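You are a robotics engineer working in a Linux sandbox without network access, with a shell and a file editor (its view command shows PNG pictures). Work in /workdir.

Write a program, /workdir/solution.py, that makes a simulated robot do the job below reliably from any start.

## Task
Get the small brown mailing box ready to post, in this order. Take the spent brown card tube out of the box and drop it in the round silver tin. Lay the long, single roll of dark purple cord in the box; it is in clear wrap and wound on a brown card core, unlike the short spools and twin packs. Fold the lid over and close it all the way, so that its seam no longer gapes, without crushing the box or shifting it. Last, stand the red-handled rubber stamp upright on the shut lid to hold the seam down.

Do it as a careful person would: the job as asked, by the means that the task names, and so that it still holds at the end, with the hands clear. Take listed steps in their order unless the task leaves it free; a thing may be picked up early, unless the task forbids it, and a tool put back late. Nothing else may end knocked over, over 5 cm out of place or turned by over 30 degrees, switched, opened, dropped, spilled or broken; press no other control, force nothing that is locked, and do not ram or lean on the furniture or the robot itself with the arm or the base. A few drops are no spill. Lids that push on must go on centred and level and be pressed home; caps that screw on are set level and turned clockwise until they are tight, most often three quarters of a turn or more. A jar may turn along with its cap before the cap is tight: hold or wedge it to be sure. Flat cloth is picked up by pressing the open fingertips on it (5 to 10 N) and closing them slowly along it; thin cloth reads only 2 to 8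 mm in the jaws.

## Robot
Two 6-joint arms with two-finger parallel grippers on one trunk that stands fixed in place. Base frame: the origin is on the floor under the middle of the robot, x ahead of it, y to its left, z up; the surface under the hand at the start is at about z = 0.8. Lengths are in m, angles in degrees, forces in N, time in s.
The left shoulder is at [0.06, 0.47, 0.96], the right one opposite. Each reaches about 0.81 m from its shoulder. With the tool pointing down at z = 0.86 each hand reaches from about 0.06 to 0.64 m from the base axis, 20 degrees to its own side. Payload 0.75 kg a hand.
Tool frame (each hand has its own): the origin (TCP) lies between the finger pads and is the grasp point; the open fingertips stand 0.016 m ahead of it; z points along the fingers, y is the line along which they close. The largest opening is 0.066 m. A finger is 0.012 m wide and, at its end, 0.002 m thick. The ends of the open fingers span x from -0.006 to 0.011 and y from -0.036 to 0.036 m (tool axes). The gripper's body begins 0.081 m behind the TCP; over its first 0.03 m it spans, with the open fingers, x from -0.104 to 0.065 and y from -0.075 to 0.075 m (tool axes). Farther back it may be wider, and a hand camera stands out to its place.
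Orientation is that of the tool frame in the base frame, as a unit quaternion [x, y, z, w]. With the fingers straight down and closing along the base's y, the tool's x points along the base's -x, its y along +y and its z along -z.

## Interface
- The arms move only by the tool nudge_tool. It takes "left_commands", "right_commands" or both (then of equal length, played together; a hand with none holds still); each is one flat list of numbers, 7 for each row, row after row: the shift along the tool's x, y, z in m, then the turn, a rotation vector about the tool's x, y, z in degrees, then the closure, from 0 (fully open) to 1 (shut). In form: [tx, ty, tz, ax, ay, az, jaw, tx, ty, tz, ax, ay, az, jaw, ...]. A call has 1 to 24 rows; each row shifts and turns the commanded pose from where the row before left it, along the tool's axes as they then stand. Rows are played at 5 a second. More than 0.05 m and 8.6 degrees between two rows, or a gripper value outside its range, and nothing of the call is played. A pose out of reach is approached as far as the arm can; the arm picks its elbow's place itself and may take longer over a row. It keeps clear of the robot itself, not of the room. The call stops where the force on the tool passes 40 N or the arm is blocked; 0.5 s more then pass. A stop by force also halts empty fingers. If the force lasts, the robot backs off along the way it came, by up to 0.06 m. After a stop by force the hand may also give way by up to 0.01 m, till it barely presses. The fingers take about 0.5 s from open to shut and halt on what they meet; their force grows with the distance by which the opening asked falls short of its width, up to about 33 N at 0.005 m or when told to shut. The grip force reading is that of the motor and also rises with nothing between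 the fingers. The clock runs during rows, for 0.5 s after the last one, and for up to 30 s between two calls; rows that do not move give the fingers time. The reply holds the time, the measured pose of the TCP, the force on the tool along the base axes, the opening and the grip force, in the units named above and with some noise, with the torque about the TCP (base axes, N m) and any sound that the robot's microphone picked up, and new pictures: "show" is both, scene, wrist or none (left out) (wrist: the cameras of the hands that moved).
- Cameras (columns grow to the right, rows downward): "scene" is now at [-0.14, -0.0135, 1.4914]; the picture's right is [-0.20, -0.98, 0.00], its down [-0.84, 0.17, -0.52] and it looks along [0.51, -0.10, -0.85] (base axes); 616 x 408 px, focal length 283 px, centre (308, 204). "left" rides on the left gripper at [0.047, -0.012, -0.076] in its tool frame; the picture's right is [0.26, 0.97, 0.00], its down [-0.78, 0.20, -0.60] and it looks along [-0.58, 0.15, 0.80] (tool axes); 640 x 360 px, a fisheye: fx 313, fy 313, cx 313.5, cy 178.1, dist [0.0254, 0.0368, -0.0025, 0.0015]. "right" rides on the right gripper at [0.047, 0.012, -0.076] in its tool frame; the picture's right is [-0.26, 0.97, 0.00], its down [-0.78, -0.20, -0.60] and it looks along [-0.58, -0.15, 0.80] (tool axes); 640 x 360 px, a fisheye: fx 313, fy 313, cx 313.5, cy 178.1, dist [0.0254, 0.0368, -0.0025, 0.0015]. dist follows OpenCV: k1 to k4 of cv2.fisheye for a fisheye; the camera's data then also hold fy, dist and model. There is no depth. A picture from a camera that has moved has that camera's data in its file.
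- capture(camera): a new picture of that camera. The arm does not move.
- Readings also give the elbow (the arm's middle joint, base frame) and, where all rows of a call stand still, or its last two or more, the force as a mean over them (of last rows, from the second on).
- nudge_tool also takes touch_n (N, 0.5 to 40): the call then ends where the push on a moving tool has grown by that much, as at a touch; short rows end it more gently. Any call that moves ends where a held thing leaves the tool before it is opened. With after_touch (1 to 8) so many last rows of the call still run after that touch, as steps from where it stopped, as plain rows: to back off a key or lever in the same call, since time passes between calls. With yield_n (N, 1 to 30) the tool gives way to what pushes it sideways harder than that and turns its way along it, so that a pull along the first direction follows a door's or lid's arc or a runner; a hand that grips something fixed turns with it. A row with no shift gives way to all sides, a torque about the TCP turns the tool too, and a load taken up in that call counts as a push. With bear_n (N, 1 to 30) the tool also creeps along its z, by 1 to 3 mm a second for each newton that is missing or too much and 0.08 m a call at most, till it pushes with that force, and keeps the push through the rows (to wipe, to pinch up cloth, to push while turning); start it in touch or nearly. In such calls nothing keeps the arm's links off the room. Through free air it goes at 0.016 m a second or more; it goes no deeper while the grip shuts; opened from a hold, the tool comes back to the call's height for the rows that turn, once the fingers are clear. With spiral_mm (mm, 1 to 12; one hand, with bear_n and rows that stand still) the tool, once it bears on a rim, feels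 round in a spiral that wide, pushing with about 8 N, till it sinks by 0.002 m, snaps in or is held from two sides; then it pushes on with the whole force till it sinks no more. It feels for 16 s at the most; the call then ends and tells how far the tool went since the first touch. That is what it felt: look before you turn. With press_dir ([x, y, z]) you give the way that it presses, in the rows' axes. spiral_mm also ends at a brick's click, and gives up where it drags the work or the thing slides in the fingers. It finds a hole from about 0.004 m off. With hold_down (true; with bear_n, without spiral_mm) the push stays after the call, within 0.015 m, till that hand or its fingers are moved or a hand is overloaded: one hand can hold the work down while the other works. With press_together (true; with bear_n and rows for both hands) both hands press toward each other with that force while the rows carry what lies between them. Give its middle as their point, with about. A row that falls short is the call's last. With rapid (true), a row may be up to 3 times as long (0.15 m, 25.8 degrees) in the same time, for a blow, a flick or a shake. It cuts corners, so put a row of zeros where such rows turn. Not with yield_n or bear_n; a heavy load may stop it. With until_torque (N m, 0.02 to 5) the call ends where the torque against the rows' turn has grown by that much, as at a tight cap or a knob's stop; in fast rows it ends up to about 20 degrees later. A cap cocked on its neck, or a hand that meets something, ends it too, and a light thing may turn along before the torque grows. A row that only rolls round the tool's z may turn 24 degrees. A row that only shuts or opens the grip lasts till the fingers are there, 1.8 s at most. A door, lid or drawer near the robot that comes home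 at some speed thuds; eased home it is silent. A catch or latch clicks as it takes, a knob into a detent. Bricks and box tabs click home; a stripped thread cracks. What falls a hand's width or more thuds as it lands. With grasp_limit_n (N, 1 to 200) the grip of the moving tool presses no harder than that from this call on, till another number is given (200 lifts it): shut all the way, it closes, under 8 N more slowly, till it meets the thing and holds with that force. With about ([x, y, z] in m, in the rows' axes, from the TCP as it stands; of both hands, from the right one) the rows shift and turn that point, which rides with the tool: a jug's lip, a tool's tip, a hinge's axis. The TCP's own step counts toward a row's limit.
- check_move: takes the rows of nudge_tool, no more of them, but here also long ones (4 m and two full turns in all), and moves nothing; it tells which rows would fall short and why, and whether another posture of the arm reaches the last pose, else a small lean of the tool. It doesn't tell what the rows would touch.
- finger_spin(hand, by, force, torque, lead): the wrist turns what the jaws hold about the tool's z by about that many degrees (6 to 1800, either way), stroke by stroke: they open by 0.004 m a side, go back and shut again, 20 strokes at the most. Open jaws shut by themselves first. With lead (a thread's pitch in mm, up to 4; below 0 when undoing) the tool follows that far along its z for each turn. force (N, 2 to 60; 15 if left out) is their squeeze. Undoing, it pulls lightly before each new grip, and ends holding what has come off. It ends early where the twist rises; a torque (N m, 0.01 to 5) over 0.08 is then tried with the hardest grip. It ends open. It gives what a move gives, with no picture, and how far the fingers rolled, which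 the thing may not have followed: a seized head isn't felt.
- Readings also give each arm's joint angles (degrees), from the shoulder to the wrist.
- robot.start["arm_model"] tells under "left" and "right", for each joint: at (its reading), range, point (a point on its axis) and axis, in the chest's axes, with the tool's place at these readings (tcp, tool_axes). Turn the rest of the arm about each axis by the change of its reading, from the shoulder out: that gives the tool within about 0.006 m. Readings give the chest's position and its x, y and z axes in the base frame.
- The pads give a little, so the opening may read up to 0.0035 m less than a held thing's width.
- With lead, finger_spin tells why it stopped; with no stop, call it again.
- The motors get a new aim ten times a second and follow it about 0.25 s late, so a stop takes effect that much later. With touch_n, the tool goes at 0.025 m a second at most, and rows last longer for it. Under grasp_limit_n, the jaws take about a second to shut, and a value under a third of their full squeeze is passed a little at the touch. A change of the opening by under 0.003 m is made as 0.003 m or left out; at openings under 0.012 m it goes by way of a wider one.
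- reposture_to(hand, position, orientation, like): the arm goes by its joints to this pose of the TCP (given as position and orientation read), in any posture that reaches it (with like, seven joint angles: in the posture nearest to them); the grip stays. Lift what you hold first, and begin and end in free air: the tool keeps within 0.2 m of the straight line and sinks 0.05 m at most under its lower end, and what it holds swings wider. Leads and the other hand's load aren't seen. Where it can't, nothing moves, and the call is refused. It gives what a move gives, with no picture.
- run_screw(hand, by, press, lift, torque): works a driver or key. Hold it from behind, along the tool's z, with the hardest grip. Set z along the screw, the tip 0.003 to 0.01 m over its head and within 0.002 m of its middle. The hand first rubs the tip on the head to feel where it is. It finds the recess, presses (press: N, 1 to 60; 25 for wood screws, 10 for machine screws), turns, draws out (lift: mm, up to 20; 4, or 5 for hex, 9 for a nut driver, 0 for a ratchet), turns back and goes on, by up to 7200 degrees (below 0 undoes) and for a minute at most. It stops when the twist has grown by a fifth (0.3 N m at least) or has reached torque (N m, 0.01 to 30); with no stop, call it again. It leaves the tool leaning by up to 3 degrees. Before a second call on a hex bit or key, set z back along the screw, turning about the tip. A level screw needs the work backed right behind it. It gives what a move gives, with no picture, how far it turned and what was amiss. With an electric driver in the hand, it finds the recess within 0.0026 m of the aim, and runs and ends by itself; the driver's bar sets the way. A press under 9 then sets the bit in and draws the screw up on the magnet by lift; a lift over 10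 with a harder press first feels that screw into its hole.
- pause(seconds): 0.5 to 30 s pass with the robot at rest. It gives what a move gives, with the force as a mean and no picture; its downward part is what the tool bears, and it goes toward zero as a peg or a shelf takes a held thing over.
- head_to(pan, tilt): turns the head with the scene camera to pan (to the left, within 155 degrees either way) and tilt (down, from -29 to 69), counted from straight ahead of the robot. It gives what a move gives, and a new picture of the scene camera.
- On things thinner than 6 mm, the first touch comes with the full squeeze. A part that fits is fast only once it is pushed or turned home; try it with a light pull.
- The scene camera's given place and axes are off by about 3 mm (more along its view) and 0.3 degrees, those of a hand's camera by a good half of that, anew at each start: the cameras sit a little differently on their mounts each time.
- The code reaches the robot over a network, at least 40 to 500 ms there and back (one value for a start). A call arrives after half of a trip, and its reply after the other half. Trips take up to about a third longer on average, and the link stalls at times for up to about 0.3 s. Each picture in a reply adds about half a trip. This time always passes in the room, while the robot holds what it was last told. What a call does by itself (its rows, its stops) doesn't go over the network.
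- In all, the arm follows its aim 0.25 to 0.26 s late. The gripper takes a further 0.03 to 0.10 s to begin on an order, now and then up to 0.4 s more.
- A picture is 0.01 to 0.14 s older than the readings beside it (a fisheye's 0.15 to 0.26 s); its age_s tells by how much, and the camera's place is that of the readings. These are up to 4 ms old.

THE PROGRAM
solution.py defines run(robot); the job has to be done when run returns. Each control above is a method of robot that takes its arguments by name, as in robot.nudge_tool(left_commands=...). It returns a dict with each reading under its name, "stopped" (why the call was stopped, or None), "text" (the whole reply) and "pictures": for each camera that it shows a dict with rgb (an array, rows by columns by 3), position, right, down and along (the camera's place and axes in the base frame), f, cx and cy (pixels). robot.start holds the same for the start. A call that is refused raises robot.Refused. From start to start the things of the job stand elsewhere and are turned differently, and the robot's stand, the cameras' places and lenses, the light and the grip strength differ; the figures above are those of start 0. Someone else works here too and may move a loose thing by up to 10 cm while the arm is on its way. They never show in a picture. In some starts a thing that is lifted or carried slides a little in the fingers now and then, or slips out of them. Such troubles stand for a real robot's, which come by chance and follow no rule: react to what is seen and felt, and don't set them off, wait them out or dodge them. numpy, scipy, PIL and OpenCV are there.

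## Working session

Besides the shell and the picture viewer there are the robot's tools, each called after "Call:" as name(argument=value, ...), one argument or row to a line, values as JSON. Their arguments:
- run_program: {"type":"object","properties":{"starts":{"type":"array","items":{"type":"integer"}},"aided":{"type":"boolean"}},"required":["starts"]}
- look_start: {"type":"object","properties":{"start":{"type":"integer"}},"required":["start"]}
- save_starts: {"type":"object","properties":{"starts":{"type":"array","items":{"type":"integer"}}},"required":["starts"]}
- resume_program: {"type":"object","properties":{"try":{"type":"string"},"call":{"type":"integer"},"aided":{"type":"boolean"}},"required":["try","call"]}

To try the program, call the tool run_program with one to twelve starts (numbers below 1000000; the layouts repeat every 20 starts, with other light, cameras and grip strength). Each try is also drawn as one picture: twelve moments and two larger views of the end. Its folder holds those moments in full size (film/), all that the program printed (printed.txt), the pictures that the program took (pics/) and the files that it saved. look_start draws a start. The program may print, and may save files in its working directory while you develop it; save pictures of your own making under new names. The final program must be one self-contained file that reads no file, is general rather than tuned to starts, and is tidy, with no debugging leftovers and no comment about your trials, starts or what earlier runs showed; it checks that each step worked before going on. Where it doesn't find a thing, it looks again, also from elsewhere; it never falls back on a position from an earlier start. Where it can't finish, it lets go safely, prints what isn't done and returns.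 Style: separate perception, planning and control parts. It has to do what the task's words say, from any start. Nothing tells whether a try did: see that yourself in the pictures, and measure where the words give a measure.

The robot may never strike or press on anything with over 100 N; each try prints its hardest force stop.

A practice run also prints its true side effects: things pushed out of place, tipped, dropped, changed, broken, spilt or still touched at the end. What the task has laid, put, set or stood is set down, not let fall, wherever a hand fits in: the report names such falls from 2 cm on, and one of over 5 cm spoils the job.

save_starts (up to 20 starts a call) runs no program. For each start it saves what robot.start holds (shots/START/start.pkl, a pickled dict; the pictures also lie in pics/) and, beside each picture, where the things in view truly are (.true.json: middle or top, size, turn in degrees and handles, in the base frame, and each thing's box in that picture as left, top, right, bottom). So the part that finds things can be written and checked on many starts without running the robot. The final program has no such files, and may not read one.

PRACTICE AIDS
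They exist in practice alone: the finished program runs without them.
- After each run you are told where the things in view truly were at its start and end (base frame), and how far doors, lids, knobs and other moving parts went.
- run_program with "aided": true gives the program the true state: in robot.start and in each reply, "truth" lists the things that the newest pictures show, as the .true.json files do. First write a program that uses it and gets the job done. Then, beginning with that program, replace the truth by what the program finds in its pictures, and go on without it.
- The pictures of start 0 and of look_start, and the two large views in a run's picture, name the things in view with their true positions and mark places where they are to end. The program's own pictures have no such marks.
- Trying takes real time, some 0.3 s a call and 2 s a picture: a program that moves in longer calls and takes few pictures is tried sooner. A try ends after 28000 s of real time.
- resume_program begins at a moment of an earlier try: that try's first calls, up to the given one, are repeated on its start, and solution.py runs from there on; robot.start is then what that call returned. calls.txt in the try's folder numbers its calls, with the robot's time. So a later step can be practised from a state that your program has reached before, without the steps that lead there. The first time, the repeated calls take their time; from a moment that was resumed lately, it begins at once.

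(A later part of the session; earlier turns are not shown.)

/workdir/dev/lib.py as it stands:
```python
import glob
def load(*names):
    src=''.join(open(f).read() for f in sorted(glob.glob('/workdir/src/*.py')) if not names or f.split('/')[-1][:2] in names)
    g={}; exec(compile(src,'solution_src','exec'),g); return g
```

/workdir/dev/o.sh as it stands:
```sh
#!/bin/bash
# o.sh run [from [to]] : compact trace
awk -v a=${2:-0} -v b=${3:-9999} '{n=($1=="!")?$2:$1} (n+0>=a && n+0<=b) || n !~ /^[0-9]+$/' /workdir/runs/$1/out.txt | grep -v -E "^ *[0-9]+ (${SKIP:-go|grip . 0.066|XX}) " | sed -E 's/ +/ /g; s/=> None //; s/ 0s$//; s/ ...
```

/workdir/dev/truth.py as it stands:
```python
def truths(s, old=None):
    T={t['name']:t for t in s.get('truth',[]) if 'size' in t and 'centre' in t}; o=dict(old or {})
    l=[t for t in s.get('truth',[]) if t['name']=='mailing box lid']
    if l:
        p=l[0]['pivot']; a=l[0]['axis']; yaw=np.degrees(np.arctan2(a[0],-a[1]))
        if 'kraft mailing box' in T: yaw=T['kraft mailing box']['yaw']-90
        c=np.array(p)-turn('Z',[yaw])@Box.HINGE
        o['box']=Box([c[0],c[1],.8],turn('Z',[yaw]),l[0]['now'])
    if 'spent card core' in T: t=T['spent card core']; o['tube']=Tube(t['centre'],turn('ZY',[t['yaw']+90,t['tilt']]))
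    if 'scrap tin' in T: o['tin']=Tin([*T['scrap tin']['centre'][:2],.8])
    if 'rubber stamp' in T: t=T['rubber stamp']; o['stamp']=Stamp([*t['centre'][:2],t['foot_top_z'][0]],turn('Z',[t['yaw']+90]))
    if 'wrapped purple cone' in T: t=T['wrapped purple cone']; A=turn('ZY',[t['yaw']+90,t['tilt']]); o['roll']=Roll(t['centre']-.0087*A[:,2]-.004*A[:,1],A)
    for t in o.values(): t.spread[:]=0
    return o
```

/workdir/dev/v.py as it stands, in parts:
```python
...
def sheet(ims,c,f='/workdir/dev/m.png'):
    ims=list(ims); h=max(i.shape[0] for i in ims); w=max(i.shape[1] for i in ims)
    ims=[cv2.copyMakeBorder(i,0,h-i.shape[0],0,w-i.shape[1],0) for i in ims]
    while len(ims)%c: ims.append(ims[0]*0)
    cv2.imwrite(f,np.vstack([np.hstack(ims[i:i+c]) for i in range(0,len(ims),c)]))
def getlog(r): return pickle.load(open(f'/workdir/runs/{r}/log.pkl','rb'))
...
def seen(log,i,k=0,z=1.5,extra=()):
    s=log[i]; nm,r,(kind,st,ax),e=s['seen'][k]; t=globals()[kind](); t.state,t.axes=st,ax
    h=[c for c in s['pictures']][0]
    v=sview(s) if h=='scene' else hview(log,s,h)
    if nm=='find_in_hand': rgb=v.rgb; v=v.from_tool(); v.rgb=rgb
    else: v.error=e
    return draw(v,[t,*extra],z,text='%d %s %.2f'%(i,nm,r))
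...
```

Call:
run_program(
  starts=[40,41,43,44,46,48,49,57],
  aided=true,
)

```text
start 40: the program ran to its end; ended at 610 s after 193 calls; force stops 0; side effects: none; picture: runs/018_start40/film.png
truly, at the start (base frame, m): spent card core middle [0.39, 0.0, 0.825], turned -90.0 degrees; scrap tin top [0.449, -0.274, 0.804], turned -103.0 degrees; wrapped purple cone middle [0.444, 0.176, 0.815], turned -90.0 degrees; mailing box top [0.39, 0.0, 0.804], turned 90.0 degrees; mailing box lid middle [0.318, 0.0, 0.901], turned to 110.0 degrees (shut 0.0, open 115.0); rubber stamp middle [0.276, -0.201, 0.839], turned -111.0 degrees; mailing box top top [0.314, 0.0, 0.905], turned 90.0 degrees; scrap tin middle [0.449, -0.274, 0.825], turned -103.0 degrees; kraft mailing box middle [0.39, 0.0, 0.821], turned 90.0 degrees; prussian blue cord spool middle [0.603, 0.118, 0.922], turned -90.0 degrees; bench scale tare button middle [0.544, -0.255, 0.819], slid to -0.0 (shut 0.0, open 0.002); whale-fall blue cord spool middle [0.603, 0.089, 0.922], turned -90.0 degrees; iceland blue cord spool middle [0.603, 0.148, 0.922], turned -90.0 degrees; jade blue cord spool middle [0.603, 0.059, 0.922], turned -90.0 degrees; wave blue cord spool middle [0.632, 0.118, 0.956], turned -90.0 degrees; moonlight blue cord spool middle [0.632, 0.088, 0.956], turned -90.0 degrees
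truly, at the end (base frame, m): spent card core middle [0.417, -0.224, 0.811], turned 125.0 degrees; scrap tin top [0.449, -0.274, 0.804], turned -103.0 degrees; wrapped purple cone middle [0.39, -0.013, 0.818], turned -177.0 degrees; mailing box top [0.392, 0.0, 0.804], turned 90.0 degrees; mailing box lid middle [0.401, 0.0, 0.842], turned to -0.0 degrees (shut 0.0, open 115.0); rubber stamp middle [0.417, 0.017, 0.883], turned 28.0 degrees; mailing box top top [0.407, 0.0, 0.844], turned 90.0 degrees; sponge middle [0.32, -0.6, 0.816]; scrap tin middle [0.449, -0.274, 0.825], turned -103.0 degrees; empty bobbin middle [0.525, 0.59, 0.822], turned 70.0 degrees; spray bottle trigger middle [0.388, -0.807, 1.025], turned to -0.0 degrees (shut 0.0, open 20.0); wrapped ivory spool middle [0.554, 0.444, 0.814], turned 46.0 degrees; wrapped coral spool middle [0.538, 0.336, 0.814], turned 72.0 degrees; wrapped lilac spool middle [0.527, 0.292, 0.814], turned 174.0 degrees; red cord sample sachet middle [0.55, -0.565, 0.801], turned -86.0 degrees; blue cord cone middle [0.605, 0.5, 0.862], turned -90.0 degrees
truly, parts that move: mailing box lid turns from 0 (shut) to 115 (open) degrees: 110 at the start, -0 to 110.1 on the way, -0 at the end; bench scale tare button slides from 0 (shut) to 2 (open) mm: -0 at the start, -0 to -0 on the way, -0 at the end; spray bottle trigger turns from 0 (shut) to 20 (open) degrees: -0 at the start, -0 to -0 on the way, -0 at the end
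Stopped: no hand can get at the card tube
! 70 None ['heard: thud']
Not done: drop the card tube in the tin.

start 41: the program ran to its end; ended at 803 s after 169 calls; force stops 0; side effects: none; picture: runs/018_start41/film.png
truly, at the start (base frame, m): spent card core middle [0.39, 0.0, 0.825], turned -90.0 degrees; scrap tin top [0.327, -0.153, 0.804], turned 58.0 degrees; wrapped purple cone middle [0.444, 0.176, 0.815], turned -90.0 degrees; mailing box top [0.39, 0.0, 0.804], turned 90.0 degrees; mailing box lid middle [0.318, 0.0, 0.901], turned to 110.0 degrees (shut 0.0, open 115.0); rubber stamp middle [0.267, -0.297, 0.839], turned 113.0 degrees; mailing box top top [0.314, 0.0, 0.905], turned 90.0 degrees; scrap tin middle [0.327, -0.153, 0.825], turned 58.0 degrees; kraft mailing box middle [0.39, 0.0, 0.821], turned 90.0 degrees; whale-fall blue cord spool middle [0.603, 0.089, 0.922], turned -90.0 degrees; jade blue cord spool middle [0.603, 0.059, 0.922], turned -90.0 degrees; prussian blue cord spool middle [0.603, 0.118, 0.922], turned -90.0 degrees; iceland blue cord spool middle [0.603, 0.148, 0.922], turned -90.0 degrees; kraft sample tray middle [0.62, 0.08, 0.944], turned -90.0 degrees; moonlight blue cord spool middle [0.632, 0.088, 0.956], turned -90.0 degrees; wave blue cord spool middle [0.632, 0.118, 0.956], turned -90.0 degrees
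truly, at the end (base frame, m): scrap tin top [0.327, -0.153, 0.804], turned 58.0 degrees; wrapped purple cone middle [0.444, 0.176, 0.815], turned -90.0 degrees; mailing box top [0.391, 0.001, 0.804], turned 90.0 degrees; mailing box lid middle [0.4, 0.001, 0.842], turned to -0.0 degrees (shut 0.0, open 115.0); rubber stamp middle [0.408, 0.007, 0.883], turned 130.0 degrees; mailing box top top [0.406, 0.001, 0.844], turned 90.0 degrees; sponge middle [0.32, -0.6, 0.816]; scrap tin middle [0.327, -0.153, 0.825], turned 58.0 degrees; empty bobbin middle [0.535, 0.545, 0.822], turned 110.0 degrees; wrapped ivory spool middle [0.554, 0.444, 0.814], turned 46.0 degrees; wrapped coral spool middle [0.538, 0.336, 0.814], turned 72.0 degrees; wrapped lilac spool middle [0.527, 0.292, 0.814], turned 174.0 degrees; red cord sample sachet middle [0.55, -0.565, 0.801], turned -86.0 degrees; blue cord cone middle [0.605, 0.5, 0.862], turned -90.0 degrees; blossom twin pack middle [0.585, 0.389, 0.814], turned -52.0 degrees; green cord sample sachet middle [0.54, -0.645, 0.801], turned -96.0 degrees
truly, parts that move: mailing box lid turns from 0 (shut) to 115 (open) degrees: 110 at the start, -0 to 110.1 on the way, -0 at the end; bench scale tare button slides from 0 (shut) to 2 (open) mm: -0 at the start, -0 to -0 on the way, -0 at the end; spray bottle trigger turns from 0 (shut) to 20 (open) degrees: -0 at the start, -0 to -0 on the way, -0 at the end
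Stopped: the card tube would not get to its place
Stopped: no hand can get at the roll of cord
Not done: drop the card tube in the tin; lay the roll of cord in the box.

start 43: the program ran to its end; ended at 326 s after 138 calls; force stops 0; side effects: none; picture: runs/018_start43/film.png
truly, at the start (base frame, m): spent card core middle [0.39, 0.0, 0.825], turned -90.0 degrees; scrap tin top [0.453, -0.295, 0.804], turned -91.0 degrees; wrapped purple cone middle [0.444, 0.176, 0.815], turned -90.0 degrees; mailing box top [0.39, 0.0, 0.804], turned 90.0 degrees; mailing box lid middle [0.318, 0.0, 0.901], turned to 110.0 degrees (shut 0.0, open 115.0); rubber stamp middle [0.333, -0.304, 0.839], turned 86.0 degrees; mailing box top top [0.314, 0.0, 0.905], turned 90.0 degrees; kraft mailing box middle [0.39, 0.0, 0.821], turned 90.0 degrees; scrap tin middle [0.453, -0.295, 0.825], turned -91.0 degrees; jade blue cord spool middle [0.603, 0.059, 0.922], turned -90.0 degrees; whale-fall blue cord spool middle [0.603, 0.089, 0.922], turned -90.0 degrees; bench scale tare button middle [0.544, -0.255, 0.819], slid to -0.0 (shut 0.0, open 0.002); prussian blue cord spool middle [0.603, 0.118, 0.922], turned -90.0 degrees; iceland blue cord spool middle [0.603, 0.148, 0.922], turned -90.0 degrees; kraft sample tray middle [0.62, 0.08, 0.944], turned -90.0 degrees; moonlight blue cord spool middle [0.632, 0.088, 0.956], turned -90.0 degrees
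truly, at the end (base frame, m): spent card core middle [0.448, -0.298, 0.825], turned -172.0 degrees; scrap tin top [0.453, -0.295, 0.804], turned -91.0 degrees; wrapped purple cone middle [0.391, -0.012, 0.821], turned 180.0 degrees; mailing box top [0.391, 0.001, 0.804], turned 90.0 degrees; mailing box lid middle [0.4, 0.001, 0.842], turned to -0.0 degrees (shut 0.0, open 115.0); rubber stamp middle [0.411, 0.004, 0.883], turned 116.0 degrees; mailing box top top [0.406, 0.001, 0.844], turned 90.0 degrees; sponge middle [0.32, -0.6, 0.816]; scrap tin middle [0.453, -0.295, 0.825], turned -91.0 degrees; empty bobbin middle [0.535, 0.545, 0.822], turned 110.0 degrees; spray bottle trigger middle [0.388, -0.807, 1.025], turned to -0.0 degrees (shut 0.0, open 20.0); empty bobbin middle [0.525, 0.59, 0.822], turned 70.0 degrees; wrapped ivory spool middle [0.554, 0.443, 0.814], turned 46.0 degrees; wrapped coral spool middle [0.538, 0.336, 0.814], turned 72.0 degrees; wrapped lilac spool middle [0.527, 0.291, 0.814], turned 174.0 degrees; red cord sample sachet middle [0.55, -0.565, 0.801], turned -86.0 degrees
truly, parts that move: mailing box lid turns from 0 (shut) to 115 (open) degrees: 110 at the start, -0 to 110.2 on the way, -0 at the end; bench scale tare button slides from 0 (shut) to 2 (open) mm: -0 at the start, -0 to -0 on the way, -0 at the end; spray bottle trigger turns from 0 (shut) to 20 (open) degrees: -0 at the start, -0 to -0 on the way, -0 at the end
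The box is ready to post.

start 44: the program ran to its end; ended at 291 s after 105 calls; force stops 0; side effects: stamp tipped; stamp was dropped, not set down; rubber stamp was let fall 8 cm into its place; picture: runs/018_start44/film.png
truly, at the start (base frame, m): spent card core middle [0.39, 0.0, 0.825], turned -90.0 degrees; scrap tin top [0.445, -0.243, 0.804], turned 166.0 degrees; wrapped purple cone middle [0.444, 0.176, 0.815], turned -90.0 degrees; mailing box top [0.39, 0.0, 0.804], turned 90.0 degrees; mailing box lid middle [0.318, 0.0, 0.901], turned to 110.0 degrees (shut 0.0, open 115.0); rubber stamp middle [0.368, -0.342, 0.839], turned -89.0 degrees; mailing box top top [0.314, 0.0, 0.905], turned 90.0 degrees; scrap tin middle [0.445, -0.243, 0.825], turned 166.0 degrees; kraft mailing box middle [0.39, 0.0, 0.821], turned 90.0 degrees; bench scale tare button middle [0.544, -0.255, 0.819], slid to -0.0 (shut 0.0, open 0.002); navy twin pack middle [0.562, -0.06, 0.814], turned -93.0 degrees; whale-fall blue cord spool middle [0.603, 0.089, 0.922], turned -90.0 degrees; prussian blue cord spool middle [0.603, 0.118, 0.922], turned -90.0 degrees; jade blue cord spool middle [0.603, 0.059, 0.922], turned -90.0 degrees; iceland blue cord spool middle [0.603, 0.148, 0.922], turned -90.0 degrees; bench scale middle [0.63, -0.2, 0.809], turned -90.0 degrees
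truly, at the end (base frame, m): spent card core middle [0.447, -0.245, 0.815], turned -164.0 degrees; scrap tin top [0.445, -0.243, 0.804], turned 166.0 degrees; wrapped purple cone middle [0.387, -0.011, 0.819], turned -2.0 degrees; mailing box top [0.394, 0.0, 0.804], turned 90.0 degrees; mailing box lid middle [0.403, 0.0, 0.842], turned to -0.0 degrees (shut 0.0, open 115.0); rubber stamp middle [0.508, -0.101, 0.815], turned -57.0 degrees; mailing box top top [0.409, 0.0, 0.844], turned 90.0 degrees; sponge middle [0.32, -0.6, 0.816]; scrap tin middle [0.445, -0.243, 0.825], turned 166.0 degrees; spray bottle trigger middle [0.388, -0.807, 1.025], turned to -0.0 degrees (shut 0.0, open 20.0); empty bobbin middle [0.535, 0.545, 0.822], turned 110.0 degrees; empty bobbin middle [0.525, 0.59, 0.822], turned 70.0 degrees; wrapped ivory spool middle [0.554, 0.443, 0.814], turned 46.0 degrees; wrapped coral spool middle [0.538, 0.336, 0.814], turned 72.0 degrees; wrapped lilac spool middle [0.527, 0.291, 0.814], turned 174.0 degrees; red cord sample sachet middle [0.55, -0.565, 0.801], turned -86.0 degrees
truly, parts that move: mailing box lid turns from 0 (shut) to 115 (open) degrees: 110 at the start, -0 to 110.5 on the way, -0 at the end; bench scale tare button slides from 0 (shut) to 2 (open) mm: -0 at the start, -0 to -0 on the way, -0 at the end; spray bottle trigger turns from 0 (shut) to 20 (open) degrees: -0 at the start, -0 to -0 on the way, -0 at the end
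Stopped: no hand can get at the stamp
Stopped: no hand can get at the stamp.
Not done: stand the stamp on the lid.

start 46: the program ran to its end; ended at 621 s after 210 calls; force stops 0; side effects: pack coffee was pushed out of place; mailer was pushed out of place; spool prussian was pushed out of place; sample tray was pushed out of place; pack coral was pushed out of place; spool jade was pushed out of place; picture: runs/018_start46/film.png
truly, at the start (base frame, m): spent card core middle [0.39, 0.0, 0.825], turned -90.0 degrees; scrap tin top [0.44, -0.137, 0.804], turned 20.0 degrees; wrapped purple cone middle [0.444, 0.176, 0.815], turned -90.0 degrees; mailing box top [0.39, 0.0, 0.804], turned 90.0 degrees; mailing box lid middle [0.318, 0.0, 0.901], turned to 110.0 degrees (shut 0.0, open 115.0); rubber stamp middle [0.296, -0.259, 0.839], turned -105.0 degrees; mailing box top top [0.314, 0.0, 0.905], turned 90.0 degrees; kraft mailing box middle [0.39, 0.0, 0.821], turned 90.0 degrees; scrap tin middle [0.44, -0.137, 0.825], turned 20.0 degrees; whale-fall blue cord spool middle [0.603, 0.089, 0.922], turned -90.0 degrees; prussian blue cord spool middle [0.603, 0.118, 0.922], turned -90.0 degrees; jade blue cord spool middle [0.603, 0.059, 0.922], turned -90.0 degrees; iceland blue cord spool middle [0.603, 0.148, 0.922], turned -90.0 degrees; moonlight blue cord spool middle [0.632, 0.088, 0.956], turned -90.0 degrees; wave blue cord spool middle [0.632, 0.118, 0.956], turned -90.0 degrees; kraft sample tray middle [0.62, 0.08, 0.944], turned -90.0 degrees
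truly, at the end (base frame, m): spent card core middle [0.239, 0.573, 0.82], turned 15.0 degrees; wrapped purple cone middle [0.256, -0.221, 0.814], turned -180.0 degrees; mailing box top [0.213, 0.52, 0.827], turned -75.0 degrees; mailing box lid middle [0.32, 0.549, 0.878], turned to 115.0 degrees (shut 0.0, open 115.0); rubber stamp middle [0.296, -0.259, 0.839], turned -105.0 degrees; mailing box top top [0.326, 0.551, 0.879], turned -75.0 degrees; kraft mailing box middle [0.221, 0.522, 0.842], turned -75.0 degrees; sponge middle [0.32, -0.6, 0.816]; wrapped coral spool middle [0.504, 0.377, 0.814], turned 74.0 degrees; empty bobbin middle [0.535, 0.545, 0.822], turned 110.0 degrees; empty bobbin middle [0.525, 0.59, 0.822], turned 70.0 degrees; wrapped lilac spool middle [0.52, 0.307, 0.815], turned -10.0 degrees; wrapped ivory spool middle [0.554, 0.443, 0.814], turned 46.0 degrees; red cord sample sachet middle [0.55, -0.565, 0.801], turned -86.0 degrees; blue cord cone middle [0.605, 0.5, 0.862], turned -90.0 degrees; blossom twin pack middle [0.585, 0.389, 0.814], turned -52.0 degrees
truly, parts that move: mailing box lid turns from 0 (shut) to 115 (open) degrees: 110 at the start, 109.1 to 115 on the way, 115 at the end; bench scale tare button slides from 0 (shut) to 2 (open) mm: -0 at the start, -0 to -0 on the way, -0 at the end; spray bottle trigger turns from 0 (shut) to 20 (open) degrees: -0 at the start, -0 to -0 on the way, -0 at the end; print button slides from 0 (shut) to 2 (open) mm: -0 at the start, -0 to -0 on the way, -0 at the end; printer power switch turns from -12 (shut) to 12 (open) degrees: -12 at the start, -12 to -12 on the way, -12 at the end
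Stopped: no hand can get at the card tube
Stopped: the mailing box is nowhere to be seen
Stopped: the mailing box is nowhere to be seen.
Not done: drop the card tube in the tin; close the lid; stand the stamp on the lid.

start 48: the program ran to its end; ended at 307 s after 130 calls; force stops 0; side effects: none; picture: runs/018_start48/film.png
truly, at the start (base frame, m): spent card core middle [0.39, 0.1, 0.825], turned -90.0 degrees; scrap tin top [0.444, -0.169, 0.804], turned 177.0 degrees; wrapped purple cone middle [0.444, 0.276, 0.815], turned -90.0 degrees; mailing box top [0.39, 0.1, 0.804], turned 90.0 degrees; mailing box lid middle [0.318, 0.1, 0.901], turned to 110.0 degrees (shut 0.0, open 115.0); rubber stamp middle [0.266, -0.222, 0.839], turned 49.0 degrees; mailing box top top [0.314, 0.1, 0.905], turned 90.0 degrees; scrap tin middle [0.444, -0.169, 0.825], turned 177.0 degrees; iceland blue cord spool middle [0.603, 0.248, 0.922], turned -90.0 degrees; prussian blue cord spool middle [0.603, 0.218, 0.922], turned -90.0 degrees; kraft mailing box middle [0.39, 0.1, 0.821], turned 90.0 degrees; whale-fall blue cord spool middle [0.603, 0.189, 0.922], turned -90.0 degrees; sea blue cord spool middle [0.632, 0.247, 0.956], turned -90.0 degrees; wave blue cord spool middle [0.632, 0.218, 0.956], turned -90.0 degrees; jade blue cord spool middle [0.603, 0.159, 0.922], turned -90.0 degrees; moonlight blue cord spool middle [0.632, 0.188, 0.956], turned -90.0 degrees
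truly, at the end (base frame, m): spent card core middle [0.433, -0.164, 0.825], turned -170.0 degrees; mailing box top [0.397, 0.094, 0.804], turned 88.0 degrees; mailing box lid middle [0.406, 0.094, 0.842], turned to -0.0 degrees (shut 0.0, open 115.0); rubber stamp middle [0.419, 0.09, 0.883], turned 99.0 degrees; mailing box top top [0.412, 0.093, 0.844], turned 88.0 degrees; sponge middle [0.32, -0.5, 0.816]; spray bottle trigger middle [0.388, -0.707, 1.025], turned to -0.0 degrees (shut 0.0, open 20.0); spray bottle middle [0.42, -0.725, 0.935], turned -30.0 degrees; wrapped lilac spool middle [0.527, 0.391, 0.814], turned 174.0 degrees; wrapped coral spool middle [0.538, 0.436, 0.814], turned 72.0 degrees; red cord sample sachet middle [0.55, -0.465, 0.801], turned -86.0 degrees; green cord sample sachet middle [0.54, -0.545, 0.801], turned -96.0 degrees; wrapped ivory spool middle [0.554, 0.543, 0.814], turned 46.0 degrees; blossom twin pack middle [0.585, 0.489, 0.814], turned -52.0 degrees; scrap tin middle [0.444, -0.168, 0.825], turned 177.0 degrees; yellow cord sample sachet middle [0.55, -0.625, 0.801], turned -81.0 degrees
truly, parts that move: mailing box lid turns from 0 (shut) to 115 (open) degrees: 110 at the start, -0 to 111 on the way, -0 at the end; bench scale tare button slides from 0 (shut) to 2 (open) mm: -0 at the start, -0 to -0 on the way, -0 at the end; spray bottle trigger turns from 0 (shut) to 20 (open) degrees: -0 at the start, -0 to -0 on the way, -0 at the end
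The box is ready to post.

start 49: the program ran to its end; ended at 404 s after 137 calls; force stops 0; side effects: mailer was pushed out of place; mailer lid is still touched; picture: runs/018_start49/film.png
truly, at the start (base frame, m): spent card core middle [0.39, 0.1, 0.825], turned -90.0 degrees; scrap tin top [0.448, -0.101, 0.804], turned 16.0 degrees; wrapped purple cone middle [0.444, 0.276, 0.815], turned -90.0 degrees; mailing box top [0.39, 0.1, 0.804], turned 90.0 degrees; mailing box lid middle [0.318, 0.1, 0.901], turned to 110.0 degrees (shut 0.0, open 115.0); rubber stamp middle [0.288, -0.133, 0.839], turned 130.0 degrees; mailing box top top [0.314, 0.1, 0.905], turned 90.0 degrees; kraft mailing box middle [0.39, 0.1, 0.821], turned 90.0 degrees; scrap tin middle [0.448, -0.101, 0.825], turned 16.0 degrees; iceland blue cord spool middle [0.603, 0.248, 0.922], turned -90.0 degrees; prussian blue cord spool middle [0.603, 0.218, 0.922], turned -90.0 degrees; whale-fall blue cord spool middle [0.603, 0.189, 0.922], turned -90.0 degrees; jade blue cord spool middle [0.603, 0.159, 0.922], turned -90.0 degrees; sea blue cord spool middle [0.632, 0.247, 0.956], turned -90.0 degrees; wave blue cord spool middle [0.632, 0.218, 0.956], turned -90.0 degrees; moonlight blue cord spool middle [0.632, 0.188, 0.956], turned -90.0 degrees
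truly, at the end (base frame, m): spent card core middle [0.451, -0.103, 0.815], turned -149.0 degrees; wrapped purple cone middle [0.279, 0.463, 0.822], turned -112.0 degrees; mailing box top [0.237, 0.374, 0.805], turned 86.0 degrees; mailing box lid middle [0.162, 0.377, 0.893], turned to 96.4 degrees (shut 0.0, open 115.0); rubber stamp middle [0.288, -0.133, 0.839], turned 130.0 degrees; mailing box top top [0.158, 0.377, 0.898], turned 86.0 degrees; sponge middle [0.32, -0.5, 0.816]; kraft mailing box middle [0.234, 0.374, 0.822], turned 86.0 degrees; spray bottle trigger middle [0.388, -0.707, 1.025], turned to -0.0 degrees (shut 0.0, open 20.0); spray bottle middle [0.42, -0.725, 0.935], turned -30.0 degrees; wrapped lilac spool middle [0.527, 0.391, 0.814], turned 174.0 degrees; red cord sample sachet middle [0.55, -0.465, 0.801], turned -86.0 degrees; wrapped coral spool middle [0.538, 0.436, 0.814], turned 72.0 degrees; green cord sample sachet middle [0.54, -0.545, 0.801], turned -96.0 degrees; wrapped ivory spool middle [0.554, 0.543, 0.814], turned 46.0 degrees; yellow cord sample sachet middle [0.55, -0.625, 0.801], turned -81.0 degrees
truly, parts that move: mailing box lid turns from 0 (shut) to 115 (open) degrees: 110 at the start, 80.7 to 114.8 on the way, 96.4 at the end; bench scale tare button slides from 0 (shut) to 2 (open) mm: -0 at the start, -0 to -0 on the way, -0 at the end; spray bottle trigger turns from 0 (shut) to 20 (open) degrees: -0 at the start, -0 to -0 on the way, -0 at the end
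Stopped: the mailing box is nowhere to be seen
Stopped: the mailing box can't be made out
Stopped: the mailing box can't be made out.
Not done: lay the roll of cord in the box; close the lid; stand the stamp on the lid.

start 57: the program ran to its end; ended at 514 s after 190 calls; force stops 0; side effects: pack striped was pushed out of place; picture: runs/018_start57/film.png
truly, at the start (base frame, m): spent card core middle [0.39, 0.05, 0.825], turned -90.0 degrees; scrap tin top [0.417, -0.159, 0.804], turned 1.0 degrees; wrapped purple cone middle [0.444, 0.226, 0.815], turned -90.0 degrees; mailing box top [0.39, 0.05, 0.804], turned 90.0 degrees; mailing box lid middle [0.318, 0.05, 0.901], turned to 110.0 degrees (shut 0.0, open 115.0); rubber stamp middle [0.346, -0.078, 0.839], turned 81.0 degrees; mailing box top top [0.314, 0.05, 0.905], turned 90.0 degrees; kraft mailing box middle [0.39, 0.05, 0.821], turned 90.0 degrees; scrap tin middle [0.417, -0.159, 0.825], turned 1.0 degrees; prussian blue cord spool middle [0.603, 0.168, 0.922], turned -90.0 degrees; iceland blue cord spool middle [0.603, 0.198, 0.922], turned -90.0 degrees; whale-fall blue cord spool middle [0.603, 0.139, 0.922], turned -90.0 degrees; jade blue cord spool middle [0.603, 0.109, 0.922], turned -90.0 degrees; wave blue cord spool middle [0.632, 0.168, 0.956], turned -90.0 degrees; sea blue cord spool middle [0.632, 0.197, 0.956], turned -90.0 degrees; moonlight blue cord spool middle [0.632, 0.138, 0.956], turned -90.0 degrees
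truly, at the end (base frame, m): spent card core middle [0.424, -0.155, 0.815], turned 131.0 degrees; scrap tin top [0.417, -0.159, 0.804], turned 1.0 degrees; mailing box top [0.382, 0.052, 0.804], turned 92.0 degrees; mailing box lid middle [0.391, 0.052, 0.842], turned to -0.0 degrees (shut 0.0, open 115.0); rubber stamp middle [0.397, 0.06, 0.883], turned -92.0 degrees; mailing box top top [0.397, 0.052, 0.844], turned 92.0 degrees; sponge middle [0.32, -0.55, 0.816]; wrapped coral spool middle [0.538, 0.386, 0.814], turned 72.0 degrees; wrapped lilac spool middle [0.527, 0.341, 0.814], turned 174.0 degrees; wrapped ivory spool middle [0.554, 0.493, 0.814], turned 46.0 degrees; spray bottle middle [0.42, -0.775, 0.935], turned -30.0 degrees; red cord sample sachet middle [0.55, -0.515, 0.801], turned -86.0 degrees; empty bobbin middle [0.535, 0.595, 0.822], turned 110.0 degrees; empty bobbin middle [0.525, 0.64, 0.822], turned 70.0 degrees; green cord sample sachet middle [0.54, -0.595, 0.801], turned -96.0 degrees; scrap tin middle [0.417, -0.159, 0.825], turned 1.0 degrees
truly, parts that move: mailing box lid turns from 0 (shut) to 115 (open) degrees: 110 at the start, -0 to 111 on the way, -0 at the end; bench scale tare button slides from 0 (shut) to 2 (open) mm: -0 at the start, -0 to -0 on the way, -0 at the end; spray bottle trigger turns from 0 (shut) to 20 (open) degrees: -0 at the start, -0 to -0 on the way, -0 at the end
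The box is ready to post.
```

```bash
cd /workdir; export SKIP='go|grip|travel|settle|rise|bear_down|feel_floor|lower|find_in_hand'; bash dev/o.sh 018_start46 7 60| cut -c1-150; cd dev; python3 hist.py box,tube 018_start46 | cut -c1-900
```

```text
 7 find => S(.87 Box[.3854 -.0015] yaw 1.2 lid 98.2)
 7 has_moved Box => False
 7 align => S(.88 Box[.3851 -.0024] yaw -.1 lid 110.5) d[-4 -5 1] e[-.8 -.2 .1 1.4 1.9 -0] 1s
 9 align => S(.84 Box[.3851 -.0026] yaw .1 lid 110.3) d[-1 0 -0] e[-.7 -.1 .1 1.3 2.1 -.1]
 9 find => S(.85 Tube[.3849 -.0019 .8251] z[-0 0 1]) d[-0 -0 -0] e[-.7 -.1 .1 1.3 2.1 -.1] 1s
 9 plan_move => T(7.0 R ([.385 -.002 .837] <120,26,0>) -> ([.439 -.138 .85] <45,10,0>) Tin) 7s
 12 align => S(.90 Tube[.3849 -.0022 .8251] z[-0 0 1]) d[-1 1 -1] e[-.5 -0 .1 1.1 1.9 .2]
 18 pick R Tube ([.385 -.002 .837] <120,26,0>) .008 => True
 19 DROP card tube row 8 at [.427 -.094 .914]
 21 find => S(.86 Box[.3852 -.0036] yaw -.1 lid 97.5)
 21 has_moved Box => False
 22 find => S(.92 Tin[.436 -.1401 .8] z[0 0 1])
 22 has_moved Tin => False
 22 note_slip R
 25 align => S(.53 Tin[.4362 -.1401 .8] z[0 0 1]) d[1 -1 -0] e[-.9 -.1 .2 1.1 1.9 -0]
 25 find => S(.37 Tube[.5394 -.1361 .8115] z[-.85 .52 -0]) d[-0 0 -0] e[-.9 -.1 .2 1.1 1.9 -0] 1s
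 27 find => S(.85 Tube[.4152 -.0391 .8156] z[-.09 1 -0]) d[0 0 -1] e[-.9 -0 .2 1.1 1.9 -0] 2s
 29 align => S(.88 Box[.3852 -.0024] yaw .2 lid 110.8) d[0 -0 -1] e[-.8 -.1 .2 1.2 1.8 -.2]
 29 find => S(.93 Tube[.4145 -.0391 .8156] z[-.09 1 -0]) d[-0 -0 -0] e[-.8 -.1 .2 1.2 1.8 -.2] 1s
 29 plan_move => T(inf None None -> None Tin) 41s
Stopped: no hand can get at the card tube
 34 find => S(.87 Box[.3851 -.0034] yaw -.4 lid 97.5)
 34 has_moved Box => False
 34 align => S(.84 Box[.3854 -.0029] yaw .1 lid 111.2) d[-5 2 2] e[.6 -1.3 2 -2.4 -1.1 4.8] 1s
 36 find => S(.76 Roll[.428 .1673 .8148] z[1 .01 -0]) d[0 -0 0] e[.6 -1.4 1.9 -2.4 -1.1 4.8] 2s
 36 plan_move => T(11.4 L ([.426 .167 .821] <1,18,0>) -> ([.384 -.001 .828] <-87,18,-8>) Box)
 38 align => S(.95 Roll[.4282 .1675 .8148] z[1 -0 -0]) d[-0 -4 3] e[.5 -1.7 1.8 -3.1 -1.3 4.1]
 44 pick L Roll ([.426 .167 .821] <1,18,0>) .008 => True
 45 DROP roll of cord row 7 at [.429 .089 .9]
 47 find => S(.82 Box[.3848 -.0026] yaw .2 lid 111.3)
 47 has_moved Box => False
 48 find => S(.79 Tin[.4362 -.14 .8] z[0 0 1])
 48 has_moved Tin => False
 48 note_slip L
 51 align => S(.85 Box[.3854 -.003] yaw -.4 lid 112.2) d[3 2 2] e[.9 -1.6 2 -2.1 -1.1 4.6]
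 51 find => S(.32 Roll[.37 .102 .815] z[-.96 .28 0]) d[-0 0 -0] e[.9 -1.6 2 -2.1 -1.1 4.6] 3s
 53 find => S(.79 Roll[.3776 .0825 .8543] z[-.96 .24 .12]) 2s
 55 align => S(.75 Box[.3855 -.0032] yaw -.1 lid 111.8) d[2 2 3] e[.9 -1.7 2.1 -2.1 -1.1 4.8]
 55 find => S(.41 Roll[.407 .088 .847] z[-.86 .19 .48]) d[-0 0 -0] e[.9 -1.7 2.1 -2.1 -1.1 4.8] 4s
 57 find => S(.66 Roll[.3978 .0824 .8434] z[-.89 .11 .45]) 2s
 59 align => S(.87 Box[.3853 -.0024] yaw -.4 lid 110.2) d[1 1 3] e[.5 -1.6 1.8 -1.8 -.8 4.2]
 59 find => S(.81 Roll[.412 .089 .8151] z[-.95 .31 0]) d[0 0 -0] e[.5 -1.6 1.8 -1.7 -.8 4.2] 3s
 59 plan_move => T(14.9 L ([.413 .089 .821] <162,10,0>) -> ([.419 .249 .821] <0,10,0>) None) 5s
Stopped: the mailing box is nowhere to be seen
Stopped: the mailing box is nowhere to be seen.
Not done: drop the card tube in the tin; close the lid; stand the stamp on the lid.
018_start46 17-18 tube [391 -1 851 -90 1] | 18-19 tube [420 -37 815 5 90] | 66-67 tube [323 -10 815 -19 90] | 66-67 box [370 12 821 70 0] | 67-68 tube [322 -9 836 -22 88] | 67-68 box [369 13 843 70 2] | 68-69 tube [ 561 247 847 -168 94] | 68-69 box [ 508 249 856 -138 11] | 69-70 tube [ 474 370 844 -142 97] | 69-70 box [437 331 846 -89 8] | 71-72 tube [ 476 369 843 -131 101] | 71-72 box [440 330 842 -88 11] | 72-73 tube [ 400 365 838 -162 101] | 72-73 box [439 329 838 -87 12] | 73-74 tube [ 402 363 842 -153 105] | 73-74 box [441 328 838 -87 15] | 83-84 tube [ 404 363 842 -154 105] | 83-84 box [443 328 838 -87 15] | 84-85 tube [ 406 362 842 -154 105] | 84-85 box [445 327 838 -88 15] | 86-87 tube [ 406 358 840 -156 103] | 86-87 box [445 323 837 -87 13] | 87-88 tube [ 407 361 843 -174 92] | 87-88 box [446 326 847 -88 2] | 88-89 tube [530 26 840 84 79] | 88-89 box [ 489 -8 866 -179 22] | 91-9
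```

```bash
cd /workdir; export SKIP='go|grip|travel|settle|rise|bear_down|feel_floor|lower|find_in_hand'; bash dev/o.sh 018_start49 45 112| cut -c1-150; cd dev; python3 hist.py box,roll,lid 018_start49 | cut -c1-1200
```

```text
 46 align => S(.82 Tin[.442 -.1021 .8] z[0 0 1]) d[-4 -2 -2] e[-.2 -1.4 2.4 -2.5 -2.7 -.2]
 51 put L <-60,42,0> => True 1s
 54 align => S(.57 Tin[.4419 -.1021 .8] z[0 0 1]) d[-2 -2 -2] e[0 -1.4 2.4 -3.3 -2.8 -.5]
 54 find => S(.28 Tube[.5377 -.0351 .8115] z[-.32 .95 -0]) d[-0 0 -0] e[0 -1.4 2.4 -3.3 -2.8 -.5] 2s
 57 find => S(.99 Tube[.4399 -.1012 .8154] z[-.54 .84 -0]) d[0 0 -0] e[-.2 -.8 1 .4 .7 -.9] 2s
 59 align => S(.64 Tin[.4418 -.1019 .8] z[0 0 1]) d[-2 0 4] e[-.3 -1.2 1 .7 1.2 -1]
 59 find => S(1.00 Tube[.4424 -.1047 .8158] z[-.54 .84 -0]) d[-0 -0 -1] e[-.3 -1.1 1 .7 1.2 -1] 1s
 62 find => S(.81 Roll[.4283 .267 .815] z[1 0 -0]) d[0 -0 0] e[.4 -1.6 2.2 -3.5 -2.5 -1.4] 2s
 62 plan_move => T(8.9 L ([.429 .267 .821] <0,-6,0>) -> ([.382 .098 .827] <-89,-6,-8>) Box)
 64 align => S(.83 Roll[.4286 .267 .815] z[1 0 -0]) d[-2 -0 2] e[.3 -1.8 2.3 -3.6 -2 -1.3]
 71 pick L Roll ([.429 .267 .821] <0,-6,0>) .008 => True
 72 DROP roll of cord row 8 at [.432 .184 .897]
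 74 find => S(.87 Box[.3825 .0959] yaw -.4 lid 111.8)
 74 has_moved Box => True
 75 find => S(.66 Tin[.4432 -.1008 .8] z[0 0 1])
 75 has_moved Tin => False
 75 note_slip L
 78 align => S(.95 Box[.3828 .0959] yaw -1.0 lid 111.1) d[-2 -1 -1] e[.1 -1.5 2.4 -3.5 -2.5 -1.7]
 78 find => S(.72 Roll[.4131 .1821 .831] z[-.85 -.01 .52]) d[0 -0 0] e[.1 -1.5 2.4 -3.5 -2.5 -1.7] 3s
 78 plan_move => T(12.7 L ([.415 .182 .837] <1,-14,0>) -> ([.374 .098 .83] <-86,17,-16>) Box)
 80 align => S(.71 Roll[.4132 .1821 .831] z[-.85 -.01 .52]) d[-0 1 0] e[.2 -1.5 2.4 -3.3 -2.3 -2.1]
 84 pick L Roll ([.415 .182 .837] <1,-14,0>) .009 => True
 86 align => S(.00 Box[.3825 .0959] yaw -.4 lid 109.8) d[-1 2 -5] e[.4 -1.2 2.5 -3.2 -2.6 -1.4]
 87 find => S(.37 Box[.4198 .0735] yaw -44.9 lid 114.9)
 90 find => S(.49 Box[.3829 .5103] yaw 2.0 lid 97.4) 1s
 91 find => S(.50 Box[.3756 .49] yaw 1.5 lid 95.4) 1s
 92 find => S(.17 Box[.5804 .0569] yaw -4.9 lid 107.0) 1s
Stopped: the mailing box is nowhere to be seen
 101 find => S(-.01 Box[.3746 .0799] yaw .0 lid .0)
 103 find => S(.49 Box[.3778 .5482] yaw .5 lid -2.9) 1s
 104 find => S(.50 Box[.3714 .5514] yaw -.1 lid -3.0) 1s
 104 has_moved Box => True 3s
 107 find => S(-.00 Box[.3634 .5434] yaw 60.0 lid -3.0)
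 109 find => S(.58 Box[.3755 .549] yaw .4 lid -3.0) 1s
 109 has_moved Box => True 1s
 112 find => S(-.00 Box[.3835 .549] yaw -36.0 lid -3.0)
Stopped: the mailing box can't be made out
Stopped: the mailing box can't be made out.
Not done: lay the roll of cord in the box; close the lid; stand the stamp on the lid.
018_start49 70-71 roll [446 277 839 -88 91] | 71-72 roll [426 178 819 90 91] | 71-72 box [389 96 821 89 0] | 82-83 roll [426 183 820 90 91] | 82-83 box [391 101 823 91 1] | 83-84 roll [427 181 846 90 91] | 83-84 box [392 100 851 91 3] | 84-85 roll [390 90 872 -32 63] | 84-85 box [308 122 879 0 33] | 87-88 roll [ 326 357 1032 44 76] | 87-88 box [ 255 305 1037 59 17] | 88-89 roll [ 235 452 1041 77 77] | 88-89 box [ 200 371 1037 90 14] | 91-92 roll [ 233 452 1041 78 77] | 91-92 box [ 198 371 1036 91 14] | 92-93 roll [327 190 985 86 87] | 92-93 lid [112] | 92-93 box [291 109 989 90 5] | 93-94 roll [293 93 910 89 91] | 93-94 box [258 12 913 90 1] | 94-95 roll [438 93 868 89 90] | 94-95 box [402 12 872 91 1] | 95-96 roll [438 97 841 89 91] | 95-96 box [403 16 844 91 0] | 96-97 roll [439 97 827 89 91] | 96-97 box [403 16 830 91 1] | 97-98 roll [440 96 868 89 90] | 97-98 box [405 14 871 91 1] | 98-99 roll [383 217 967 -25 59] | 98-99 box [302 249 950 0 32] | 101-102 roll [ 235 452 1040 77 77] | 101-102 box [ 199 372 1035 90 14] | 104-105 roll [ 382 604 1008 -21 84] | 104-105 box [ 313 659 1007 -14 7] | 107-108 roll [ 232 453 1041 78 77] | 107-108 box [ 197 372 1035 90 14] | 109-110 roll [ 
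```

```bash
cd /workdir; export SKIP='go|grip|travel|settle|rise|bear_down|feel_floor|lower|find_in_hand|has_moved|note_slip'; bash dev/o.sh 018_start41 7 135| cut -c1-125 | sed -E 's/ e\[.*\]//' | head -70; cd dev; python3 hist.py tube,roll 018_start41 | cut -c1-600
```

```text
 8 align => S(.81 Box[.3879 .003] yaw .8 lid 110.3) d[-0 1 1]
 8 find => S(.80 Tube[.3879 .0037 .8251] z[-0 0 1]) d[-0 -0 -0] 2s
 8 plan_move => T(7.2 R ([.389 .001 .842] <120,26,0>) -> ([.328 -.148 .862] <45,10,0>) Tin) 8s
 11 align => S(.15 Tube[.3876 .0042 .8251] z[-0 0 1]) d[11 -12 -5]
 11 pick R Tube ([.389 .001 .842] <120,26,0>) .008 => False
 14 align => S(.80 Box[.388 .0031] yaw .6 lid 110.4) d[1 2 1]
 14 find => S(.82 Tube[.4111 .0453 .825] z[-0 .01 1]) d[-0 0 -0] 1s
 14 plan_move => T(12.7 R ([.41 .042 .847] <45,18,8>) -> ([.328 -.147 .861] <60,2,0>) Tin) 6s
 17 align => S(.81 Tube[.4108 .0447 .825] z[-0 .01 1]) d[-1 1 -2]
 21 pick R Tube ([.41 .042 .847] <45,18,8>) .009 => True
 22 DROP card tube row 10 at [.376 -.05 .944]
 24 find => S(.87 Box[.3875 .0033] yaw 1.1 lid 111.1)
 25 find => S(.97 Tin[.3257 -.1496 .8] z[0 0 1])
 28 align => S(.89 Box[.388 .0033] yaw .8 lid 110.5) d[1 1 0]
 28 find => S(.67 Tube[.3652 -.0103 .8156] z[-.95 .31 -0]) d[-0 -0 -0] 1s
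 28 plan_move => T(16.6 R ([.37 -.013 .825] <-18,-30,8>) -> ([.327 -.148 .845] <60,-6,0>) Tin)
 31 align => S(.31 Tube[.3654 -.0104 .8156] z[-.96 .28 -0]) d[-1 4 1]
 31 pick R Tube ([.37 -.013 .825] <-18,-30,8>) .010 => False
 34 align => S(.89 Box[.388 .0033] yaw .7 lid 110.3) d[0 0 -0]
 34 find => S(.50 Tube[.3651 -.0066 .8157] z[-.84 .55 -0]) d[-0 -0 -0] 2s
 34 plan_move => T(19.7 R ([.37 -.01 .825] <-33,-30,0>) -> ([.327 -.148 .845] <60,-6,0>) Tin) 66s
 37 align => S(.15 Tube[.3652 -.0068 .8157] z[-.83 .56 -0]) d[-5 3 -1]
 37 pick R Tube ([.37 -.01 .825] <-33,-30,0>) .011 => False
 40 align => S(.89 Box[.388 .0033] yaw .6 lid 110.3) d[-0 0 -0]
 40 find => S(.61 Tube[.3652 -.0066 .8156] z[-.83 .56 0]) d[-0 -0 -0] 1s
 40 plan_move => T(19.2 R ([.37 -.01 .825] <-34,-30,0>) -> ([.327 -.148 .845] <60,-6,0>) Tin) 65s
 43 align => S(.13 Tube[.3653 -.0068 .8156] z[-.82 .57 0]) d[-5 3 1]
 43 pick R Tube ([.37 -.01 .825] <-34,-30,0>) .012 => False
 46 align => S(.88 Box[.3879 .0032] yaw .7 lid 110.2) d[-0 0 -0]
 46 find => S(.51 Tube[.3655 -.0069 .8156] z[-.84 .55 0]) d[-0 -0 -0] 2s
 46 plan_move => T(19.6 R ([.37 -.01 .825] <-33,-30,0>) -> ([.327 -.148 .845] <60,-6,0>) Tin) 69s
 49 align => S(.19 Tube[.3656 -.007 .8156] z[-.84 .54 0]) d[-4 4 1]
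 49 pick R Tube ([.37 -.01 .825] <-33,-30,0>) .013 => False
 52 align => S(.89 Box[.3879 .0032] yaw .6 lid 110.3) d[-0 0 -0]
 52 find => S(.59 Tube[.3642 -.0096 .8156] z[-.94 .35 -0]) d[-0 -0 -0] 2s
 52 plan_move => T(16.4 R ([.369 -.013 .825] <-20,-30,8>) -> ([.327 -.148 .845] <60,-6,0>) Tin)
 55 align => S(.25 Tube[.3643 -.0098 .8156] z[-.95 .32 -0]) d[-1 5 2]
 55 pick R Tube ([.369 -.013 .825] <-20,-30,8>) .014 => False
 58 align => S(.88 Box[.3879 .0033] yaw .7 lid 110.2) d[0 0 -0]
 58 find => S(.55 Tube[.3651 -.0066 .8157] z[-.83 .56 -0]) d[-0 -0 -0] 2s
 58 plan_move => T(19.2 R ([.37 -.01 .825] <-34,-30,0>) -> ([.327 -.148 .845] <60,-6,0>) Tin) 69s
 61 align => S(.18 Tube[.3652 -.0069 .8157] z[-.83 .55 -0]) d[-3 6 3]
 61 pick R Tube ([.37 -.01 .825] <-34,-30,0>) .015 => False
 64 align => S(.90 Box[.3879 .0032] yaw .6 lid 110.3) d[0 0 -0]
 64 find => S(.50 Tube[.3651 -.0068 .8157] z[-.84 .55 -0]) d[-0 -0 -0] 1s
 64 plan_move => T(19.6 R ([.37 -.01 .825] <-33,-30,0>) -> ([.327 -.148 .845] <60,-6,0>) Tin) 66s
 67 align => S(.19 Tube[.3652 -.0069 .8157] z[-.83 .55 -0]) d[-4 4 1]
 67 pick R Tube ([.37 -.01 .825] <-33,-30,0>) .016 => False
 70 align => S(.92 Box[.3879 .0033] yaw .7 lid 110.3) d[-0 0 -0]
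 70 find => S(.56 Tube[.3651 -.0069 .8157] z[-.84 .54 0]) d[-0 -0 -0] 1s
 70 plan_move => T(20.1 R ([.37 -.01 .825] <-33,-30,0>) -> ([.327 -.148 .845] <60,-6,0>) Tin) 65s
 73 align => S(.20 Tube[.3652 -.0072 .8157] z[-.85 .53 0]) d[-2 6 1]
 73 pick R Tube ([.37 -.01 .825] <-33,-30,0>) .017 => False
 76 align => S(.92 Box[.3879 .0032] yaw .7 lid 110.2) d[-0 0 -0]
 76 find => S(.55 Tube[.3678 -.0034 .8155] z[-.62 .79 0]) d[0 -0 -0] 2s
 76 plan_move => T(20.0 R ([.372 -.007 .825] <-52,-30,-8>) -> ([.327 -.148 .845] <60,-6,0>) Tin) 66s
 80 align => S(.19 Tube[.3679 -.0037 .8155] z[-.62 .78 0]) d[-2 5 -0]
 80 pick R Tube ([.372 -.007 .825] <-52,-30,-8>) .018 => False
 83 align => S(.66 Box[.3878 .0029] yaw 1.3 lid 110.3) d[2 1 1]
 83 find => S(.42 Tube[.3726 -.0447 .825] z[0 -0 1]) d[-0 -0 -0] 1s
 86 find => S(.35 Tube[.5864 .2765 .8115] z[.84 .54 0]) d[-0 0 -0] 2s
 88 find => S(.26 Tube[.5703 .174 .8115] z[-.33 .94 -0]) d[0 -0 -1] 2s
 91 find => S(.44 Tube[.578 .2486 .8115] z[-.94 .33 -0]) d[-0 0 -0] 2s
 94 find => S(.44 Tube[.5647 .17 .8115] z[1 .06 0]) d[-0 -0 -1] 2s
 97 find => S(.37 Tube[.5733 .2474 .8115] z[-.94 .34 -0]) d[-0 0 -0] 2s
 100 find => S(.21 Tube[.541 -.1976 .8114] z[.94 .35 -0]) d[0 0 0] 2s
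 102 find => S(.83 Tube[.3738 -.0047 .8155] z[-.73 .68 0]) d[0 0 -0] 2s
 104 align => S(.92 Box[.388 .0033] yaw .9 lid 110.3) d[-0 0 -0]
 104 find => S(.54 Tube[.3652 -.0068 .8157] z[-.84 .54 -0]) d[-0 -0 -0] 1s
 104 plan_move => T(20.0 R ([.37 -.01 .825] <-33,-30,0>) -> ([.327 -.148 .845] <60,-6,0>) Tin) 64s
018_start41 9-10 tube [412 41 825 -89 0] | 19-20 tube [409 43 827 -87 9] | 20-21 tube [409 43 849 -87 9] | 21-22 tube [364 -18 825 -86 57] | 129-130 tube [364 -17 815 -90 90]
```

```bash
cd /workdir; export SKIP='go|grip|travel|settle|rise|bear_down|feel_floor|lower|find_in_hand|has_moved|note_slip'; bash dev/o.sh 018_start41 120 145| cut -c1-125 | sed -E 's/ e\[.*\]//' | head -20; cd dev;  cat > s1.py <<'E'
from v import *
log=getlog('018_start41')
ims=[seen(log,i,k,1.2) for i,k in ((28,1),(31,0),(102,0))]
log=getlog('018_start49')
ims+=[seen(log,78,1,1.2)]
log=getlog('018_start46')
ims+=[seen(log,55,1,1.2),seen(log,59,1,1.2)]
sheet(ims,2)
E
python3 s1.py
```

```text
Stopped: the card tube would not get to its place
 123 find => S(.91 Box[.3873 .0037] yaw 1.0 lid 111.0)
 123 align => S(.81 Box[.388 .0031] yaw .6 lid 108.0) d[-0 5 3] 1s
 125 find => S(.81 Roll[.4311 .1747 .8148] z[1 .04 -0]) d[0 -0 0] 3s
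 125 plan_move => T(inf None None -> None Box) 5s
Stopped: no hand can get at the roll of cord
 136 find => S(.92 Box[.3894 .0034] yaw -.1 lid -.6)
 136 align => S(.88 Box[.3879 .0033] yaw .6 lid .1) d[0 0 -1] 1s
 138 find => S(.95 Stamp[.2685 -.2959 .8004] z[-0 .01 1]) d[-0 -0 -0] 5s
 138 plan_move => T(.6 R ([.268 -.295 .863] <45,18,0>) -> ([.405 .004 .905] <60,18,0>) Box)
 140 align => S(.91 Stamp[.2685 -.2958 .8004] z[-0 .01 1]) d[0 0 -1]
 144 pick R Stamp ([.268 -.295 .863] <45,18,0>) .008 => True
 145 DROP stamp row 5 at [.314 -.236 .933]
Not done: drop the card tube in the tin; lay the roll of cord in the box.
```

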